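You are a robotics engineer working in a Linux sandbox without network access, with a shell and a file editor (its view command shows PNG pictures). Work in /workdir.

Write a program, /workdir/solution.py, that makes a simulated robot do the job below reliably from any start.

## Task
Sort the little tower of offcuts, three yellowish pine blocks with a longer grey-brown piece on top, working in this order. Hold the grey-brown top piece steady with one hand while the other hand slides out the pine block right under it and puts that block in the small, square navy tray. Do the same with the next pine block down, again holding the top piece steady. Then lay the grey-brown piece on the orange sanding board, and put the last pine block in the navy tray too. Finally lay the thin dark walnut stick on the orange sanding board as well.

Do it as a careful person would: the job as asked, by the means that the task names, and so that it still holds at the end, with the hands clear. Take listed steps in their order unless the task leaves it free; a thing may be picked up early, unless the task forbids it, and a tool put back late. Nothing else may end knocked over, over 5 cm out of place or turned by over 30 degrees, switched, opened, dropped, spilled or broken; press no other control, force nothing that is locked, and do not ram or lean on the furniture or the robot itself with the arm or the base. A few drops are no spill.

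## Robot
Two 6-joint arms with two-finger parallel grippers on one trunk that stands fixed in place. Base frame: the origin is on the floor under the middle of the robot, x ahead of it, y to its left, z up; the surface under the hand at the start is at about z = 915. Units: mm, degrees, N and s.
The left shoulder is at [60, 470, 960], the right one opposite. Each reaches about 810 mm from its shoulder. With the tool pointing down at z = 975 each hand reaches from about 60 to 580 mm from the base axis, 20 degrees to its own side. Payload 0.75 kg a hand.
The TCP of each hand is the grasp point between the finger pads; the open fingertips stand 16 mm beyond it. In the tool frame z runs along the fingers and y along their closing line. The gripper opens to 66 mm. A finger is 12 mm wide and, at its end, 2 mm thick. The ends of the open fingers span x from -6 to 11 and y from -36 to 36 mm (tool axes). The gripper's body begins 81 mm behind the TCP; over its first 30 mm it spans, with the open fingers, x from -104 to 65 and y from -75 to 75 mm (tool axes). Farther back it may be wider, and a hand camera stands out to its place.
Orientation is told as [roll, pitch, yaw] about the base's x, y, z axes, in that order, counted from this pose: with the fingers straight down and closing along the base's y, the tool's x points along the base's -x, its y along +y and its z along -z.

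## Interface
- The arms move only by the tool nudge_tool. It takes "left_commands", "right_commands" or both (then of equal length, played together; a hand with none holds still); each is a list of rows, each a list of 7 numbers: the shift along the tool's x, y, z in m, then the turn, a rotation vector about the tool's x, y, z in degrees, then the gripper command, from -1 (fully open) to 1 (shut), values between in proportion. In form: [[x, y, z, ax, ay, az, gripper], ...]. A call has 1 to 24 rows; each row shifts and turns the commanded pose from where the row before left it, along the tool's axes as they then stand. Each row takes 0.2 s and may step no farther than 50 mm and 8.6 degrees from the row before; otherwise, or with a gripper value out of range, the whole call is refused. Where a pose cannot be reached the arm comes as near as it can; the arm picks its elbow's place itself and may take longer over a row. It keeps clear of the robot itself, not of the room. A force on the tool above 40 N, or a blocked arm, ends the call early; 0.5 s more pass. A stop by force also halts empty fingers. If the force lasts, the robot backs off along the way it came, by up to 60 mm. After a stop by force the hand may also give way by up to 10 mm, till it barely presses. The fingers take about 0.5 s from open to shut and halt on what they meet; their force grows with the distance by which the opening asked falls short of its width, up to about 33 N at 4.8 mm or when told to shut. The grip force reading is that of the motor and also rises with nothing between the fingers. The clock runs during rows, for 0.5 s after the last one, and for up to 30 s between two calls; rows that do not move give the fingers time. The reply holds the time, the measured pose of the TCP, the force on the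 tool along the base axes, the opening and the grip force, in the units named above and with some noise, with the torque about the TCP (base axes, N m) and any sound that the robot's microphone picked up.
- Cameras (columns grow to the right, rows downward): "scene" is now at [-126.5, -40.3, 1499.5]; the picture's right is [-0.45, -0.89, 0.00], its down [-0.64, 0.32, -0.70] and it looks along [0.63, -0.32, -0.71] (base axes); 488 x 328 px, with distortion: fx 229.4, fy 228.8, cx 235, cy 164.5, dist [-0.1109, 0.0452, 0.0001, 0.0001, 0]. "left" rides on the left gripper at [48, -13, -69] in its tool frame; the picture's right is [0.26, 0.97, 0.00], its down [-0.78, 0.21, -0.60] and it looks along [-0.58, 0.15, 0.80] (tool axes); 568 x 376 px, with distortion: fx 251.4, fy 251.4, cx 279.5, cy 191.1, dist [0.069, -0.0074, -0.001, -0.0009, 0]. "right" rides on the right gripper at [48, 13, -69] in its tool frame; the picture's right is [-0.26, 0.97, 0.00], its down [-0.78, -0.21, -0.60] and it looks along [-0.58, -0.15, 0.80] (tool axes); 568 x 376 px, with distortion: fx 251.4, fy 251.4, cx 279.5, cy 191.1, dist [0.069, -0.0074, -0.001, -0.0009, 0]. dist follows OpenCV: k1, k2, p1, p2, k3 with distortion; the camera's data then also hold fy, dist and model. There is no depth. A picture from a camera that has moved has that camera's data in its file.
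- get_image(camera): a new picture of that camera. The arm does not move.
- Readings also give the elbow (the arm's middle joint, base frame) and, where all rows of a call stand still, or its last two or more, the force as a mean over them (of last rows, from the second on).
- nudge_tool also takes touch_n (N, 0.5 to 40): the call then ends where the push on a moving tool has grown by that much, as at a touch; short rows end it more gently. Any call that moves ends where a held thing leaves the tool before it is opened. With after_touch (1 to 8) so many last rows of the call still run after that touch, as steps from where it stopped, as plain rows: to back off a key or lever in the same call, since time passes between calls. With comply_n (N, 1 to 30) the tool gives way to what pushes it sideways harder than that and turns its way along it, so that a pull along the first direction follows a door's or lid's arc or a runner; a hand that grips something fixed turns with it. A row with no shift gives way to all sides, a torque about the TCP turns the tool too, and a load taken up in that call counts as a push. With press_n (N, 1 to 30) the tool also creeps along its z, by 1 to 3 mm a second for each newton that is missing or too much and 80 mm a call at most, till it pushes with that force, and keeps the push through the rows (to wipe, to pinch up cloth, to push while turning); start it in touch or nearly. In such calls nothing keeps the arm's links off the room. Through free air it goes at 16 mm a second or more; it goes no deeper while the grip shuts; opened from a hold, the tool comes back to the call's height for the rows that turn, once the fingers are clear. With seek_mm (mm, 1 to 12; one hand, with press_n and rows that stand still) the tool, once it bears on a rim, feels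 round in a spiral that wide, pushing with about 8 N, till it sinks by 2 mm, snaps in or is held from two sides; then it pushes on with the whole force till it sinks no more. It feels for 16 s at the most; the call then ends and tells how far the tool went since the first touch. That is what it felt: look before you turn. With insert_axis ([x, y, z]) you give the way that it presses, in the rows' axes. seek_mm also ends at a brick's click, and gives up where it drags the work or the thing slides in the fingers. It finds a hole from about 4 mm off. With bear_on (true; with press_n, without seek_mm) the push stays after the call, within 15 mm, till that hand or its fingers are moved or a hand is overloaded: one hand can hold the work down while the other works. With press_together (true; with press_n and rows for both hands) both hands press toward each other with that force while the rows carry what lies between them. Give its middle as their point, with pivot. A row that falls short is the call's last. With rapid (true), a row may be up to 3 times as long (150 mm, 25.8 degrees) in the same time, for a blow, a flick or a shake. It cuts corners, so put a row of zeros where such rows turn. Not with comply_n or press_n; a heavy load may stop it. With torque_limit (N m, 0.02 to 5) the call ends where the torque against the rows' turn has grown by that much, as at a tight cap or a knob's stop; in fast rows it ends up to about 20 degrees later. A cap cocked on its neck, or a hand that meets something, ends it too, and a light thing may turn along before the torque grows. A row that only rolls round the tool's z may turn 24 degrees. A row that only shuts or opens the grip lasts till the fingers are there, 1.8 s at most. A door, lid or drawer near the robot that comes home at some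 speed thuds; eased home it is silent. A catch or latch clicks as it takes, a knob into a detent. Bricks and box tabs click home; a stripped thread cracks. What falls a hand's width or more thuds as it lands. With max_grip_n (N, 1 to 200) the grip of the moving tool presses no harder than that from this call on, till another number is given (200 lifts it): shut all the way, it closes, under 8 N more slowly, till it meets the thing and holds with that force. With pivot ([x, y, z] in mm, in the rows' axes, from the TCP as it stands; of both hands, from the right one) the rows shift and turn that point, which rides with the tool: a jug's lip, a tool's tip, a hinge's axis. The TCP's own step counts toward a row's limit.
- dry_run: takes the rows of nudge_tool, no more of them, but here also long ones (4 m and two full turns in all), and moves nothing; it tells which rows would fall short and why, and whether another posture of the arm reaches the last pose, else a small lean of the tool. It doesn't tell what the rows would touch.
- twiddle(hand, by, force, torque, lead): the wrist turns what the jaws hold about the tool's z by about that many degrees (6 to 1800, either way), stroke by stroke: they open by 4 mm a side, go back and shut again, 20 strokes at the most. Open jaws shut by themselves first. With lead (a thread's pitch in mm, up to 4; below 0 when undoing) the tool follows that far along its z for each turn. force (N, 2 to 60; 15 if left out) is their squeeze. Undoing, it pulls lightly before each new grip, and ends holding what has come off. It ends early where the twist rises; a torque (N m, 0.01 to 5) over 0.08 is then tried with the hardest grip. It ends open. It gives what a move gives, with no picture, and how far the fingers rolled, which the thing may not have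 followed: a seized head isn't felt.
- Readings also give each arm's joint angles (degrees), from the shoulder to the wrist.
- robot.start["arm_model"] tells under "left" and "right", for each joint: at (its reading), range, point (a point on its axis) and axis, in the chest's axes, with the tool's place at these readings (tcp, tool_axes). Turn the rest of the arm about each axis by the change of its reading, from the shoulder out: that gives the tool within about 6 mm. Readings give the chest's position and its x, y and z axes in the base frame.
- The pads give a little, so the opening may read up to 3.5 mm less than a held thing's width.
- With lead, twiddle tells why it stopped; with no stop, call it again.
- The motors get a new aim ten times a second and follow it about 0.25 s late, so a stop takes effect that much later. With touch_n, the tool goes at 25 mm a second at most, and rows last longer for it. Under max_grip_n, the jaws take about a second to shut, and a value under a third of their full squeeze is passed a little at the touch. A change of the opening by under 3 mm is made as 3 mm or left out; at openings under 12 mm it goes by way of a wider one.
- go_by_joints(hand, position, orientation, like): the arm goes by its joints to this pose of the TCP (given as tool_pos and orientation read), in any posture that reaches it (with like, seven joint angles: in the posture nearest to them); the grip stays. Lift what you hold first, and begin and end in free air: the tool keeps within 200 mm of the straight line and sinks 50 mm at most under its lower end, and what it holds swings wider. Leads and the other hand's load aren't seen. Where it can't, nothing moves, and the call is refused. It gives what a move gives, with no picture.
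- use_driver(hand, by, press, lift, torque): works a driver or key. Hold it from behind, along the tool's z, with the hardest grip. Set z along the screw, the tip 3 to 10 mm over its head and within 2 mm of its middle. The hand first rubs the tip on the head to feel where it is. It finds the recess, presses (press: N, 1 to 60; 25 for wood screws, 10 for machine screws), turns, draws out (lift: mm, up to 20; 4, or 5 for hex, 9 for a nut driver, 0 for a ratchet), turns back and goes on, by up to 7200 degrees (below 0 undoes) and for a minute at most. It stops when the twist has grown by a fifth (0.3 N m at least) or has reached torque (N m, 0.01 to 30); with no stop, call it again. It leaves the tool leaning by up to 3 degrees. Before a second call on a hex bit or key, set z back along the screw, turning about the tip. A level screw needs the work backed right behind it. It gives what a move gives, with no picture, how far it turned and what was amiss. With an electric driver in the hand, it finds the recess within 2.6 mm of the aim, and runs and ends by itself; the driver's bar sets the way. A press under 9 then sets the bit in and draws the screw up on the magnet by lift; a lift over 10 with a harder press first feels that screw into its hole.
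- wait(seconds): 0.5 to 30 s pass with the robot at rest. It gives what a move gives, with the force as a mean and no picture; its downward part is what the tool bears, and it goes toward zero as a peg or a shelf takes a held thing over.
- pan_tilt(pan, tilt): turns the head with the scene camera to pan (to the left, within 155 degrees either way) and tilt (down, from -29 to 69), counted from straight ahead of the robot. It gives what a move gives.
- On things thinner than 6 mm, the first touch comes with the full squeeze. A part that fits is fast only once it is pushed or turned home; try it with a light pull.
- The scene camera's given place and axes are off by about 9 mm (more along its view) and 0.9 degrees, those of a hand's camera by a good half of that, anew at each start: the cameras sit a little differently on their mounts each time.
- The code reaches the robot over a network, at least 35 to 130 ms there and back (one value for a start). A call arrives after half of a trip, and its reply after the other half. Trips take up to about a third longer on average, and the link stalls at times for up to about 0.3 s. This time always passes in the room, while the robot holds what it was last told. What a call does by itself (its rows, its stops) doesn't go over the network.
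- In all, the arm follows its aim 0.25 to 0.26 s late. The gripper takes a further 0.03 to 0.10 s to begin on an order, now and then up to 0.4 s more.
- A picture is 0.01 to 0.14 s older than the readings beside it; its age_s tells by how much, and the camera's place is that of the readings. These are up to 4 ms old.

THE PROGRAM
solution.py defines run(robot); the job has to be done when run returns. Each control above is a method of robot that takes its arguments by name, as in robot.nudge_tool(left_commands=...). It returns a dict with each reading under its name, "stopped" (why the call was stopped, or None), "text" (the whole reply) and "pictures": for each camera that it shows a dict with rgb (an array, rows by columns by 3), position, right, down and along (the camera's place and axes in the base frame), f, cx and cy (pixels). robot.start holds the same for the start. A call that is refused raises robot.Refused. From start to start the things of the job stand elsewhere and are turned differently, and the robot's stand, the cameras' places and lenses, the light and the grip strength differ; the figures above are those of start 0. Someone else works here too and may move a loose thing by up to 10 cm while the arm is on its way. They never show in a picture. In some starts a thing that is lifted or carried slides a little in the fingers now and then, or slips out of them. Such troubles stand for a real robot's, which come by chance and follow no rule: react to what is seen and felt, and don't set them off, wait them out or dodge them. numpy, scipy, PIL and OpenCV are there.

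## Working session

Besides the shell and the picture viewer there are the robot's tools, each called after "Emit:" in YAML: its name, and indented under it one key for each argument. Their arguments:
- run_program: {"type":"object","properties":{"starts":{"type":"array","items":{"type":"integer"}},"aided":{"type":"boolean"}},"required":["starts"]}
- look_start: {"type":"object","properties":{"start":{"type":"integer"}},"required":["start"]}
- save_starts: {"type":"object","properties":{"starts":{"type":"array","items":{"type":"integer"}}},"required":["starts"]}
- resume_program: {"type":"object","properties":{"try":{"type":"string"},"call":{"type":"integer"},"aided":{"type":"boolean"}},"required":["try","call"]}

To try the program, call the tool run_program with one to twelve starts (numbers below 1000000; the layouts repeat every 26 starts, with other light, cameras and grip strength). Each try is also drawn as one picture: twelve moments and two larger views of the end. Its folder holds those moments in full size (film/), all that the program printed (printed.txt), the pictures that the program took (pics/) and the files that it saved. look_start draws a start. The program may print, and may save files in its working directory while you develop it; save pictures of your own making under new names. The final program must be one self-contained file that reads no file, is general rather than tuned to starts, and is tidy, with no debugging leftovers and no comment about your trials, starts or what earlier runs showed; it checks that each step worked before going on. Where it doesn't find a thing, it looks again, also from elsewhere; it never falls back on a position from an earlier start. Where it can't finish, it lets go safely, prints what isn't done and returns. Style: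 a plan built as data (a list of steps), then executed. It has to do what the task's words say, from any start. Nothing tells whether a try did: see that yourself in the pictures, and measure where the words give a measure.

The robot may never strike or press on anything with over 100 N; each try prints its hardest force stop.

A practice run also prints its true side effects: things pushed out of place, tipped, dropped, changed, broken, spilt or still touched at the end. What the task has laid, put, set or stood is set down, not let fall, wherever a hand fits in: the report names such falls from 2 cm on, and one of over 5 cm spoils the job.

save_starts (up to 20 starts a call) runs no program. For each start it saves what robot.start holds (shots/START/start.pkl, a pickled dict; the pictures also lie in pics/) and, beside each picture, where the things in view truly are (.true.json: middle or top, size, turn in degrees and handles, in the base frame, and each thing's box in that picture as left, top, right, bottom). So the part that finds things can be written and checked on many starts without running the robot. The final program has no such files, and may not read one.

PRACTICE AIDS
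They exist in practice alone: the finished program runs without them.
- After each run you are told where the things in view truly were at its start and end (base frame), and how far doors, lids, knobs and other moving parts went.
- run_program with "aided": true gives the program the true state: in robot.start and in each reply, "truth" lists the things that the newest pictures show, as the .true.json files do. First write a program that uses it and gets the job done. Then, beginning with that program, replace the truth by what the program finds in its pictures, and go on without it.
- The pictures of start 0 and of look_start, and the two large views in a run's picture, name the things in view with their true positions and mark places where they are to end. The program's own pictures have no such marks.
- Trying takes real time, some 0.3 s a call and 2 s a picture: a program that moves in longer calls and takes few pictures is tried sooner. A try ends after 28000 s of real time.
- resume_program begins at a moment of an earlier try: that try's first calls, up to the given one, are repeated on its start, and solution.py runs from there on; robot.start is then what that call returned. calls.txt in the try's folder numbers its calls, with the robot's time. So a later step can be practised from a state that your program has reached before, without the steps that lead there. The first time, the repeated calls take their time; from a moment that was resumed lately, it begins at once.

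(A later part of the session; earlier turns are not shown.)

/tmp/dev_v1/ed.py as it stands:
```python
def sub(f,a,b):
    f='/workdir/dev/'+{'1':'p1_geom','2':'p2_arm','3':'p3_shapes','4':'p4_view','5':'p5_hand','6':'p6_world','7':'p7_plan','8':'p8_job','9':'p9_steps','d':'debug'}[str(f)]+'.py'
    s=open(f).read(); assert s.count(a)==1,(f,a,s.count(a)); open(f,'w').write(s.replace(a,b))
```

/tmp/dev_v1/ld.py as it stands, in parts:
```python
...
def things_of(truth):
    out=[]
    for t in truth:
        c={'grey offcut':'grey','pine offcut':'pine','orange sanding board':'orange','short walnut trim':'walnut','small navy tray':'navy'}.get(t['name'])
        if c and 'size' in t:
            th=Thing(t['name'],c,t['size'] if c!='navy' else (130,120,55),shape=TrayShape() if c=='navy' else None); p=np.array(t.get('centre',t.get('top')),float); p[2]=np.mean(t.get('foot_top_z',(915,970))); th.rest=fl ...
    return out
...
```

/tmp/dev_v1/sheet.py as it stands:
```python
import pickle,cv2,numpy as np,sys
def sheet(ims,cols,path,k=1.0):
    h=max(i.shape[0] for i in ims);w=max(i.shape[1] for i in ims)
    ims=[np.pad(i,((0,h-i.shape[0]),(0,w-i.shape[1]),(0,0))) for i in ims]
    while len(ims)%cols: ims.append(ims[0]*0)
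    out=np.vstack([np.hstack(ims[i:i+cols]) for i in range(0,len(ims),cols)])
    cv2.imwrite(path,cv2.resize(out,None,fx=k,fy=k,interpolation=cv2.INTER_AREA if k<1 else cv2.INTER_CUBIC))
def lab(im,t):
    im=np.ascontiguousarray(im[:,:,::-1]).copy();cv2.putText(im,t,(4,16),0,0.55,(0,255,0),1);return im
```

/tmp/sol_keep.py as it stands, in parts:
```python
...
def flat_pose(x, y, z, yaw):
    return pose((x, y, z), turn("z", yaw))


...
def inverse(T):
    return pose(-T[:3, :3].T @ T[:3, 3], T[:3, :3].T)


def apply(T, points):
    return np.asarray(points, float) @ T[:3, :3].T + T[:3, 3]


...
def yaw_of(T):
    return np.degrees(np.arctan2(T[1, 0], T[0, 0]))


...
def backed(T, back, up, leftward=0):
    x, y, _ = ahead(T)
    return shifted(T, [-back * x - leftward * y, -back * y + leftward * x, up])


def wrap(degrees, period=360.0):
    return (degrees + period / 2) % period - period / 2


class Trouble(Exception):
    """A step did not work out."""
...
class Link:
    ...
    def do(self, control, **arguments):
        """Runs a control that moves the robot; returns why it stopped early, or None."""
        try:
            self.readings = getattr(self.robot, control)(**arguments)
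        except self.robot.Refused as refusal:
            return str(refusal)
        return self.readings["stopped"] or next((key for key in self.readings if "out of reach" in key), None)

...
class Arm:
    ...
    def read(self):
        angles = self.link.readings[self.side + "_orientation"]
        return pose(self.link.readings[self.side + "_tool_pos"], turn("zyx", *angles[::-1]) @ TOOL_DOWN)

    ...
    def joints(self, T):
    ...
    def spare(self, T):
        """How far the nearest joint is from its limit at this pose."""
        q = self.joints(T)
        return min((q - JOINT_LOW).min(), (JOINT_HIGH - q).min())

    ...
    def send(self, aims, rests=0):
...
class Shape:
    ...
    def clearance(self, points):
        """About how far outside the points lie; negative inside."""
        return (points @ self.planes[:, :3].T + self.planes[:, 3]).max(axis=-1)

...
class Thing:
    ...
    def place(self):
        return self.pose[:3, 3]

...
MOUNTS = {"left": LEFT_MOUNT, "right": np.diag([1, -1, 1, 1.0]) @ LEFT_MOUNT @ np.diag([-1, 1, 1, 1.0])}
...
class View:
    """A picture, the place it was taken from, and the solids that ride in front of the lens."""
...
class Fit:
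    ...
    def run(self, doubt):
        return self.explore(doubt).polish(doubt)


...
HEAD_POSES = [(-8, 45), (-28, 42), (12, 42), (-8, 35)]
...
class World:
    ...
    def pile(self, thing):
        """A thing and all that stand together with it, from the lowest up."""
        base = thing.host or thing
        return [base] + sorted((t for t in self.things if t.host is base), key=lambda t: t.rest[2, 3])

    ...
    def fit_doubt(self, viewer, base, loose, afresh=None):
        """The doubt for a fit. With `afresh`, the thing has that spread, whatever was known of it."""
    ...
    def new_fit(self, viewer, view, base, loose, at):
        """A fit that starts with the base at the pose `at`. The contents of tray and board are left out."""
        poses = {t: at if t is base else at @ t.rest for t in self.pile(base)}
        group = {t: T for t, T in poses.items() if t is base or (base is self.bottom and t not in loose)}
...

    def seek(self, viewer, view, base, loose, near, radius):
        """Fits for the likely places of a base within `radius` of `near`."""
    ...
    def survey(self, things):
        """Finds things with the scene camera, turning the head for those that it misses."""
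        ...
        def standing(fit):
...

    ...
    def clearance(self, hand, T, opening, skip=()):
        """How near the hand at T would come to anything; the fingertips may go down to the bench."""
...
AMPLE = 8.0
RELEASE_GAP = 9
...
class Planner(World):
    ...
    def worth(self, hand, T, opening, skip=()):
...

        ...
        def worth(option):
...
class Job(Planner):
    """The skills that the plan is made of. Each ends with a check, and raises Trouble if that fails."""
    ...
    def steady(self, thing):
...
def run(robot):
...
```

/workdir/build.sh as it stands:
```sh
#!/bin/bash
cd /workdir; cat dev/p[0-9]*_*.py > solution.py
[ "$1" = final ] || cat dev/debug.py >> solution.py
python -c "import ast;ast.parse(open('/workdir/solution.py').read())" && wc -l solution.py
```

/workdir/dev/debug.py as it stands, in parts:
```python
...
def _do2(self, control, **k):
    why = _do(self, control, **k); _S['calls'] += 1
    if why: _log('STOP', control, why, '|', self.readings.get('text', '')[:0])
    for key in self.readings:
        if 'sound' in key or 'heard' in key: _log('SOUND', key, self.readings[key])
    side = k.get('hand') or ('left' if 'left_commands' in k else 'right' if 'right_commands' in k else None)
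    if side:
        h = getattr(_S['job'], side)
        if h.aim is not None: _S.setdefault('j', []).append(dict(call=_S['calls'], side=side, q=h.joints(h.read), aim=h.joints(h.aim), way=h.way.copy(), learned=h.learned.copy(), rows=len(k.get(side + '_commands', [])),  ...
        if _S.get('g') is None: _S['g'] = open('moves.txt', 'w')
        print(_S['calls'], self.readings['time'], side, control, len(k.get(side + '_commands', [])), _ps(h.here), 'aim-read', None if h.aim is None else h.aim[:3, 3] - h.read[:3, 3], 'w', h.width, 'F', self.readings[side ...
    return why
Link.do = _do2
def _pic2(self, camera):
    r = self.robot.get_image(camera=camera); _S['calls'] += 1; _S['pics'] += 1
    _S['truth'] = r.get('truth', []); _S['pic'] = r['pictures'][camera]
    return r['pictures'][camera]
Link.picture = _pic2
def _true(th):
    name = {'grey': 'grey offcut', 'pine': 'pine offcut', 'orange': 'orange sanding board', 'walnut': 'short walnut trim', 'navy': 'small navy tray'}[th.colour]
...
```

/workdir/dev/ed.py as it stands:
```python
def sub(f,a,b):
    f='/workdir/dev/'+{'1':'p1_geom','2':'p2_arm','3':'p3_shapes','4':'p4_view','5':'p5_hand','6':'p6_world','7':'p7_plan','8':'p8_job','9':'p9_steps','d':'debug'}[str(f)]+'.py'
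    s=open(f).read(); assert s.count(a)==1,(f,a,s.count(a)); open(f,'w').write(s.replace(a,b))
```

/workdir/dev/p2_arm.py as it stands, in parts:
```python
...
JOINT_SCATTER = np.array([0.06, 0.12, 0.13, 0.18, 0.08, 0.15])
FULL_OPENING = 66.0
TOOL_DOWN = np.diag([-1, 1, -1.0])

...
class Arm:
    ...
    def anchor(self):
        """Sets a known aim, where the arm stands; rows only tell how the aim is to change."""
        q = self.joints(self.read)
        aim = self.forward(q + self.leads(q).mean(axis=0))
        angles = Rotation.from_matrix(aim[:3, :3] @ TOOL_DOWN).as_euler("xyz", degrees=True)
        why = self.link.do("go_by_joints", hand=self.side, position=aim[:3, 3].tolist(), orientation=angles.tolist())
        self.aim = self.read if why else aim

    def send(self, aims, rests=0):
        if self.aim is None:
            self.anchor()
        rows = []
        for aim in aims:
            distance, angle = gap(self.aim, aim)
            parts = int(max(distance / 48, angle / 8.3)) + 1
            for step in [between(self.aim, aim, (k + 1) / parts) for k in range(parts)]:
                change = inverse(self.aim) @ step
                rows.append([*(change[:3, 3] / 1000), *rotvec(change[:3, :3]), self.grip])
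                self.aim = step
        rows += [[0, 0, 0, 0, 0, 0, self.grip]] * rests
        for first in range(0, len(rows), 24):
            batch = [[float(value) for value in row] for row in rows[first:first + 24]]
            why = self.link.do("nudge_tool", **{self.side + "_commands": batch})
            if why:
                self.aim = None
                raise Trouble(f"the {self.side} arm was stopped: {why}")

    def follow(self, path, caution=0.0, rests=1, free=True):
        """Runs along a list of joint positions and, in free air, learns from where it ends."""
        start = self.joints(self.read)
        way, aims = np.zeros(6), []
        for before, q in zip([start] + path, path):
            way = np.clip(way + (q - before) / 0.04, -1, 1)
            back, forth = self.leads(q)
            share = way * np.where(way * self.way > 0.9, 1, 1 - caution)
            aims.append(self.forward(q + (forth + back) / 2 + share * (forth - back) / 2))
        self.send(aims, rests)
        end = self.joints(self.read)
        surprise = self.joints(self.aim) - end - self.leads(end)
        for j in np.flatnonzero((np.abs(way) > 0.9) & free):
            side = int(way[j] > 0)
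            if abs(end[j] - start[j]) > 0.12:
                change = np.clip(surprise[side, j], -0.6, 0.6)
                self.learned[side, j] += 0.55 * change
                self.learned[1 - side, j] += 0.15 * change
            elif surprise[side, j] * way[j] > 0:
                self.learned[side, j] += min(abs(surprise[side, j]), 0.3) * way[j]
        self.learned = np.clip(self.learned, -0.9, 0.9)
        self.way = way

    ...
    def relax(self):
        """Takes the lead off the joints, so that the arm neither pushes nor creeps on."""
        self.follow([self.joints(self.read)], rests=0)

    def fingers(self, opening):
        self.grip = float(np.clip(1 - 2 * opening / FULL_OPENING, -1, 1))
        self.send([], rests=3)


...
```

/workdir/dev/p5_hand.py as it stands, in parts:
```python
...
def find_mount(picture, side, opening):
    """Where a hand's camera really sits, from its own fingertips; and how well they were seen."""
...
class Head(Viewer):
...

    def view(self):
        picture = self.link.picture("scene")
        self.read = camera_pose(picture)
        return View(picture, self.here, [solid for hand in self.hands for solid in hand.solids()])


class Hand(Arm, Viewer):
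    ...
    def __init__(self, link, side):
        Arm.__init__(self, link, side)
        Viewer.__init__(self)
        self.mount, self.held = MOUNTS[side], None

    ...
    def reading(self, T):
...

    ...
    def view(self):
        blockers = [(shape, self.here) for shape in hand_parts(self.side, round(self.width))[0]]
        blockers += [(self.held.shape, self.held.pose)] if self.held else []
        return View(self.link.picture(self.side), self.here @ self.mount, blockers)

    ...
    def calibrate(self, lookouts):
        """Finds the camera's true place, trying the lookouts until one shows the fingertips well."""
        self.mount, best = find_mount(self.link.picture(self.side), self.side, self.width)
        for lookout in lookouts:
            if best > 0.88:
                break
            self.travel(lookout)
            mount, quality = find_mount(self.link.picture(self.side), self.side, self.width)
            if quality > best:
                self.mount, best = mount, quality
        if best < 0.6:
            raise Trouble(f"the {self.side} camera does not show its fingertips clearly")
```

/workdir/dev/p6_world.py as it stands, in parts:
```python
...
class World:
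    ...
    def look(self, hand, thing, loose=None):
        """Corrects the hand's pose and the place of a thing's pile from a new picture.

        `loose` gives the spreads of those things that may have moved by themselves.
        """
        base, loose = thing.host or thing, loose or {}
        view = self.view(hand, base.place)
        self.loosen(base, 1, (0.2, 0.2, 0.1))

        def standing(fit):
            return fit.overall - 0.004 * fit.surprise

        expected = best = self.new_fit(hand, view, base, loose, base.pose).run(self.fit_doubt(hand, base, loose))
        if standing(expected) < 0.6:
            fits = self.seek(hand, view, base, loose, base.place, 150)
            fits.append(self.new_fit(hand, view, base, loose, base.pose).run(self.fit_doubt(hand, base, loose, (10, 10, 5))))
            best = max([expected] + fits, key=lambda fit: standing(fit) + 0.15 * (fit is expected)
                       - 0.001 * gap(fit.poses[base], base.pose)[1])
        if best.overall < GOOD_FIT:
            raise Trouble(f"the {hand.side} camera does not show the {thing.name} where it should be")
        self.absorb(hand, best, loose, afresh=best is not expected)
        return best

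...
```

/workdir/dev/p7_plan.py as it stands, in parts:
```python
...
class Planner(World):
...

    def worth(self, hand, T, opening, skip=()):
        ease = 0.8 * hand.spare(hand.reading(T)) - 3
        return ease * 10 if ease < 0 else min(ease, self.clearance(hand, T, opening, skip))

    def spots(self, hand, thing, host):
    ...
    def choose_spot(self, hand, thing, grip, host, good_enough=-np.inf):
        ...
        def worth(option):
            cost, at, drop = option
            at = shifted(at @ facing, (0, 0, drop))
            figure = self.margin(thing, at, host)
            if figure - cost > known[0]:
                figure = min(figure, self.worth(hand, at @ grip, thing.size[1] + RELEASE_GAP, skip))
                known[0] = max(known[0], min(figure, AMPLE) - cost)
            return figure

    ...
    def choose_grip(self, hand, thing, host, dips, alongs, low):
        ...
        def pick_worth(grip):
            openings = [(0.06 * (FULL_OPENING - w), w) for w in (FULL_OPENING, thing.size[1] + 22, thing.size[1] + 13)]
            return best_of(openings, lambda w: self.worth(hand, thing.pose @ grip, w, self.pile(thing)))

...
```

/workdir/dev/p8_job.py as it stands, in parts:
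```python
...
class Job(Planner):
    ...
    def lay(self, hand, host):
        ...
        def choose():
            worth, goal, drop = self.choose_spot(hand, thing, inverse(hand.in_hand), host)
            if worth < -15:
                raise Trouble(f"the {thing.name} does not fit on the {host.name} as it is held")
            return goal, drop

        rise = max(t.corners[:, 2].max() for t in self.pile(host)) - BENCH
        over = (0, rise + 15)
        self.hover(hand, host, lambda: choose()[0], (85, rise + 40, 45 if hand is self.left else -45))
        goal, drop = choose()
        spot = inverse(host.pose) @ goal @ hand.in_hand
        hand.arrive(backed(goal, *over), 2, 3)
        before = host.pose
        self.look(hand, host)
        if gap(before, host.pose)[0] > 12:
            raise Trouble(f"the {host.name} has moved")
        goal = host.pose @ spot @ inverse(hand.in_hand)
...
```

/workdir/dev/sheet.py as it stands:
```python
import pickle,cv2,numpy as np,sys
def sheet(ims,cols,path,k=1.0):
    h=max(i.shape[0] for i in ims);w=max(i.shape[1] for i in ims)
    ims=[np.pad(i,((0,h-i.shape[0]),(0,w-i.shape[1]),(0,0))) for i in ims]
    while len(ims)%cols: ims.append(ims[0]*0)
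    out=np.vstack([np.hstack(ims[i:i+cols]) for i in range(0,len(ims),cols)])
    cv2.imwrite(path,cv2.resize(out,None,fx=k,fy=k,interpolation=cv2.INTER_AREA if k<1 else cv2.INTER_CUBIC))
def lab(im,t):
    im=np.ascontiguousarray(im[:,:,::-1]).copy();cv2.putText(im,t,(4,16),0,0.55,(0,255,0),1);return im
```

```bash
cd /workdir; python - <<'E'
exec(open('/workdir/dev/ed.py').read())
sub(2,'''        why = self.link.do("go_by_joints", hand=self.side, position=aim[:3, 3].tolist(), orientation=angles.tolist())
''','''        why = self.link.do("go_by_joints", hand=self.side, position=aim[:3, 3].tolist(), orientation=angles.tolist(),
                           like=list(self.link.readings[self.side + "_joint angles"]))
''')
sub(2,'''    def send(self, aims, rests=0):
        if''','''    def send(self, aims, rests):
        """Plays the aims as rows; returns why the arm stopped early, or None."""
        if''')
sub(2,'''                raise Trouble(f"the {self.side} arm was stopped: {why}")

    def follow(self, path, caution=0.0, rests=1, free=True):
        """Runs along a list of joint positions and, in free air, learns from where it ends."""
''','''                return why

    def follow(self, path, caution=0.0, rests=1, free=True, tries=3):
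        """Runs along a list of joint positions and, in free air, learns from where it ends.

        A stretched arm can mistake its own friction for a force; then it goes on at half the pace.
        """
''')
sub(2,'''        self.send(aims, rests)
        end = self.joints(self.read)
''','''        why = self.send(aims, rests)
        end = self.joints(self.read)
        if why:
            if "force" not in why or end[2] > STRETCHED or tries == 1:
                raise Trouble(f"the {self.side} arm was stopped ({why})")
            rest = path[np.linalg.norm(path - end, axis=1).argmin():]
            halves = [q for before, after in zip([end] + rest, rest) for q in ((before + after) / 2, after)]
            return self.follow(halves, caution, rests, free, tries - 1)
''')
sub(2,"FULL_OPENING = 66.0\n","STRETCHED = 65\nFULL_OPENING = 66.0\n")
sub(2,"        self.send([], rests=3)\n","        if self.send([], rests=3):\n            self.send([], rests=3)\n")
sub(2,"self.follow([self.joints(self.read)], rests=0)","self.follow([self.joints(self.read)])")
sub(5,"self.mount, self.held = MOUNTS[side], None","self.mount, self.held, self.told_mount = MOUNTS[side], None, None")
sub(5,'''    def view(self):
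        blockers = [''','''    def picture(self):
        """A picture that was taken while the arm stood still, so that the readings hold for it."""
        for _ in range(4):
            picture = self.link.picture(self.side)
            told_mount = apply(inverse(self.read), picture["position"])
            if self.told_mount is None:
                self.told_mount = told_mount
            if np.linalg.norm(told_mount - self.told_mount) < 0.8:
                break
            self.link.do("wait", seconds=0.8)
        return picture

    def view(self):
        picture = self.picture()
        blockers = [''')
sub(5,"return View(self.link.picture(self.side), self.here","return View(picture, self.here")
s=open('/workdir/dev/p5_hand.py').read().replace("find_mount(self.link.picture(self.side),","find_mount(self.picture(),"); open('/workdir/dev/p5_hand.py','w').write(s)
sub(7,'''    def worth(self, hand, T, opening, skip=()):
        ease = 0.8 * hand.spare(hand.reading(T)) - 3
        return ease * 10 if ease < 0 else min(ease, self.clearance(hand, T, opening, skip))
''','''    def worth(self, hand, T, opening, skip, rise):
        """The worth of a hand's pose that is reached from `rise` above it; a stretched arm is less steady."""
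        ease = 0.8 * hand.spare(hand.reading(T)) - 3
        if ease < 0:
            return 10 * ease
        strain = 0.06 * max(0, STRETCHED - hand.joints(hand.reading(backed(T, 0, rise)))[2])
        return min(AMPLE, ease, self.clearance(hand, T, opening, skip)) - strain
''')
sub(7,"thing.size[1] + RELEASE_GAP, skip))","thing.size[1] + RELEASE_GAP, skip, host.size[2]))")
sub(7,"w, self.pile(thing)))","w, self.pile(thing), 40))")
sub(8,"(85, rise + 40, 45 if hand is self.left else -45))","(90, rise + 40, 80 if hand is self.left else -45))")
sub(6,'''        if standing(expected) < 0.6:
            fits = self.seek(hand, view, base, loose, base.place, 150)
            fits.append(self.new_fit(hand, view, base, loose, base.pose).run(self.fit_doubt(hand, base, loose, (10, 10, 5))))
''','''        if standing(expected) < 0.65 or (base is self.tray and not hand.held and len(self.pile(base)) == 1):
            fits = self.seek(hand, view, base, loose, base.place, 150)
            doubt = self.fit_doubt(hand, base, loose, (10, 10, 5))
            fits += [self.new_fit(hand, view, base, loose, base.pose @ flat_pose(0, 0, 0, yaw)).run(doubt)
                     for yaw in ((0, 90) if base is self.tray else (0,))]
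''')
E
cat /tmp/g.py | head -30; cat > /tmp/sv.py <<'E'
exec(open('/workdir/dev/ld.py').read())
print(open('/workdir/dev/ld.py').read()[300:1500])
E
python /tmp/sv.py
```

```text
exec(open('/workdir/dev/ld.py').read())
import time
class Rb:
    start={s+k:v for s in('left','right') for k,v in(('_tool_pos',[0,0,0]),('_orientation',[0,0,0]),('_width',66))}
def put(w,hand,T,width):
    w.link.readings[hand.side+'_tool_pos']=T[:3,3];w.link.readings[hand.side+'_orientation']=Rotation.from_matrix(T[:3,:3]@TOOL_DOWN).as_euler('xyz',degrees=True);w.link.readings[hand.side+'_width']=width
def dip(T): return np.degrees(np.arcsin(-T[2,2]))
def hd(T): a=ahead(T);return np.degrees(np.arctan2(a[1],a[0]))
L=pickle.load(open('/workdir/dev/layouts.pkl','rb'))
for s in range(int(sys.argv[1]),int(sys.argv[2])):
    l=L[s];w=Planner(Rb());t0=time.time()
    at=shifted(l['tower'],(0,0,-966))
    for t,T in w.layout(w.top).items(): t.rest=at@T
    w.tray.rest,w.board.rest,w.stick.rest=l['tray'],l['board'],l['stick']
    put(w,w.left,PARKED['left'],66);put(w,w.right,PARKED['right'],66)
    g,o=w.choose_grip(w.right,w.grey,w.board,(50,45,55,40),(-30,),1);f=w.choose_spot(w.right,w.grey,g,w.board)
    line=f'{s:2d} grey d{dip(g):.0f} h{hd(w.grey.pose@g):.0f} o{o:.0f} w{f[0]:.1f}'
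    w.grey.rest=w.grey.pose@pose((7,0,5),turn('y',2.5));w.grey.host=None;put(w,w.right,w.grey.pose@g,40)
    for b in(w.top,w.middle):
        ng,room=w.end_grip(b,(25,28,31),0);c=w.clearance(w.left,b.pose@ng,46,w.pile(b)+[w.grey]);line+=f' | nip {room:.1f} d{dip(ng):.0f} c{c:.0f}'
        if c<8: w.tray.rest=shifted(w.tray.pose,(8-c,0,0))
        b.rest=b.pose@pose((-32,0,0));ng,room=w.end_grip(b,(50,),0.12);
        if s==0: print('deep',room,ng[:3,3])
        b.rest=flat_pose(*(at@[-56-b.size[0]/2,0,0,1])[:2],915+b.size[2]/2,-90);b.host=None
        g2,o=w.choose_grip(w.left,b,w.tray,(60,65,55,70,50,45),(0,10,20),4);f=w.choose_spot(w.left,b,g2,w.tray)
        line+=f' tray d{dip(g2):.0f} a{apply(g2,TIP_LOW)[0]:.0f} o{o:.0f} w{f[0]:.1f} h{hd(f[1]):.0f} drop{f[2]}'
        b.rest=f[1]@inverse(g2);b.host=w.tray
    f=w.choose_spot(w.right,w.grey,g,w.board);w.grey.rest=f[1]@inverse(g);w.grey.host=w.board;put(w,w.right,PARKED['right'],66)
    g2,o=w.choose_grip(w.left,w.bottom,w.tray,(60,65,55,70,50,45),(0,10,20),3);f=w.choose_spot(w.left,w.bottom,g2,w.tray);line+=f' | low d{dip(g2):.0f} o{o:.0f} w{f[0]:.1f}'
    w.bottom.rest=f[1]@inverse(g2);w.bottom.host=w.tray
  im=(255*(view.rgb/255.)**gamma).astype('uint8')
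    if box is None:
        c=(pts.min(0)+pts.max(0))/2;box=(int(np.clip(c[0]-100,0,view.size[0]-200)),int(np.clip(c[1]-75,0,view.size[1]-150)),200,150)
    x0,y0,w,h=box
    im=cv2.resize(im[y0:y0+h,x0:x0+w],None,fx=k,fy=k,interpolation=cv2.INTER_CUBIC)
    for i,p in enumerate(pts):
        c=(0,255,0) if good is None or good[i]>0.4 else (255,0,0)
        cv2.circle(im,(int((p[0]-x0+.5)*k),int((p[1]-y0+.5)*k)),1,c,-1)
    return lab(im,text)

def things_of(truth):
    out=[]
    for t in truth:
        c={'grey offcut':'grey','pine offcut':'pine','orange sanding board':'orange','short walnut trim':'walnut','small navy tray':'navy'}.get(t['name'])
        if c and 'size' in t:
            th=Thing(t['name'],c,t['size'] if c!='navy' else (130,120,55),shape=TrayShape() if c=='navy' else None); p=np.array(t.get('centre',t.get('top')),float); p[2]=np.mean(t.get('foot_top_z',(915,970))); th.rest=flat_pose(*p,t['yaw']); out.append(th)
    return out
def overlay(f,k=1.8,text='',box=None):
    sk,pr=f.sketch(3.5)
    if len(sk.points)<1: return zoom(f.view,np.array([[284,188]]),k=k,text=text+' none',box=box)
    px=pr(f.change[None])[0];of
```

```bash
cd /workdir; cat > dev/t_survey.py <<'E'
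exec(open('/workdir/dev/ld.py').read())
import json,time
for s in range(int(sys.argv[1]),int(sys.argv[2])):
    S=pickle.load(open(f'/workdir/shots/{s}/start.pkl','rb'))
    class Rb: start=S
    j=Job(Rb()); j.link.picture=lambda c:S['pictures'][c]; j.head.turn_to=lambda *a:None; HEAD_POSES=[(0,0)]
    tr=json.load(open(glob.glob(f'/workdir/shots/{s}/**/*scene.true.json',recursive=True)[0]))
    tr=things_of(tr if isinstance(tr,list) else tr['things'])
    t0=time.process_time(); msg=''
    try: j.survey([j.bottom,j.tray,j.board,j.stick])
    except Trouble as e: msg=str(e)
    o=[]
    for t in (j.bottom,j.tray,j.board,j.stick):
        c=[x for x in tr if x.colour==t.colour]
        if t.rest is None: o.append('%s --- %s'%(t.name[:3],'(seen)' if c else ''));continue
        if not c: o.append('%s ?%s'%(t.name[:3],t.place[:2]));continue
        e=np.linalg.norm((t.place-c[0].place)[:2]); a=wrap(yaw_of(t.pose)-yaw_of(c[0].pose)+(90 if t is j.board else 0),180)
        o.append('%s %3.0f %4.0f%s'%(t.name[:3],e,a,' !!' if e>30 or abs(a)>8 else ''))
    print(s,' | '.join(o),'%.0fs'%(time.process_time()-t0))
E
export OMP_NUM_THREADS=1; python dev/t_survey.py 0 20 > /tmp/o1 2>&1 & python dev/t_survey.py 20 40 > /tmp/o2 2>&1; wait; cat /tmp/o1 /tmp/o2; ./build.sh
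```

```text
0 bot  19   -1 | nav ?[539.8  41.9] | san  19   -0 | wal  19   -1 4s
1 bot  14    0 | nav  19    0 | san  36    0 !! | wal  15    0 4s
2 bot   9    1 | nav  11    1 | san  10    1 | wal   6    1 6s
3 bot   6    0 | nav ?[682.5  96.4] | san   9    0 | wal   7    1 5s
4 bot   6   -0 | nav   8   -0 | san   7    0 | wal   4    0 6s
5 bot   5   -1 | nav   3   -1 | san   8   -0 | wal   7   -1 6s
6 bot   2    0 | nav   2   -1 | san   1    0 | wal   0    0 6s
7 bot   5   -0 | nav   7   -1 | san   7   -1 | wal   4   -1 6s
8 bot   6   -1 | nav   8   -0 | san   3   -0 | wal   4   -1 6s
9 bot  16   -0 | nav  23   -0 | san  39   -1 !! | wal  16   -0 6s
10 bot  14   -0 | nav  19    1 | san  17    1 | wal  10    1 6s
11 bot   9   -2 | nav  11   -2 | san  15   -2 | wal  10   -1 6s
12 bot  18    1 | nav  18    1 | san  17    0 | wal  14    1 6s
13 bot   9    1 | nav  12    1 | san  16    2 | wal  10    1 6s
14 bot   8   -1 | nav ?[547.3  14.1] | san  13   -1 | wal  13   -1 6s
15 bot  21    0 | nav  30   90 !! | san  27   -0 | wal  27    0 6s
16 bot  12   -1 | nav ?[544.3  47.2] | san  10    0 | wal  11   -2 5s
17 bot  23    1 | nav  34   10 !! | san  29    1 | wal  25    1 4s
18 bot   5    0 | nav   7    7 | san   4    0 | wal   4    1 4s
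19 bot   3    0 | nav  10  -90 !! | san   4    1 | wal   3   -0 4s
20 bot  13    0 | nav  22  -88 !! | san  13    0 | wal  13    0 4s
21 bot  11   -1 | nav ?[609.6  21. ] | san  17   -0 | wal   8   -0 5s
22 bot  25    0 | nav  31   -6 !! | san  30  -88 !! | wal  25    2 5s
23 bot   3   -1 | nav ?[601.2  21.7] | san   2    0 | wal   4   -0 6s
24 bot   6    0 | nav  13    1 | san  26    0 | wal   7    0 6s
25 bot   5   -1 | nav ?[626.9  13.9] | san   2   -1 | wal   2   -0 6s
26 bot   9   -1 | nav  15   -1 | san   8   -0 | wal   8   -1 6s
27 bot  21   -1 | nav  27   -1 | san  19   -1 | wal  15   -2 6s
28 bot   7    1 | nav   4    2 | san  10    2 | wal  12    1 6s
29 bot  10   -1 | nav ?[697.7  85.6] | san  12   -2 | wal   9   -1 7s
30 bot   7    0 | nav   8   -0 | san   9    1 | wal   8    1 6s
31 bot   9   -0 | nav ?[677.6  66.4] | san  16   -0 | wal  10   -0 6s
32 bot   4   -1 | nav   5   -1 | san   6   -0 | wal   5    0 5s
33 bot  13   -1 | nav   9   -6 | san  16   -1 | wal  14   -0 5s
34 bot   5   -0 | nav   1    0 | san  20    1 | wal   6   -0 6s
35 bot   5   -0 | nav  11   -0 | san  29   -1 | wal   7   -1 6s
36 bot  27    0 | nav ?[538.9  50.2] | san  33    1 !! | wal  27    1 7s
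37 bot  28    2 | nav  28   88 !! | san  45    0 !! | wal  32    1 !! 6s
38 bot  13    1 | nav  18    1 | san  20    1 | wal  17   -0 5s
39 bot  11   -1 | nav  15   -1 | san  11    0 | wal   9   -1 5s
1660 solution.py
```

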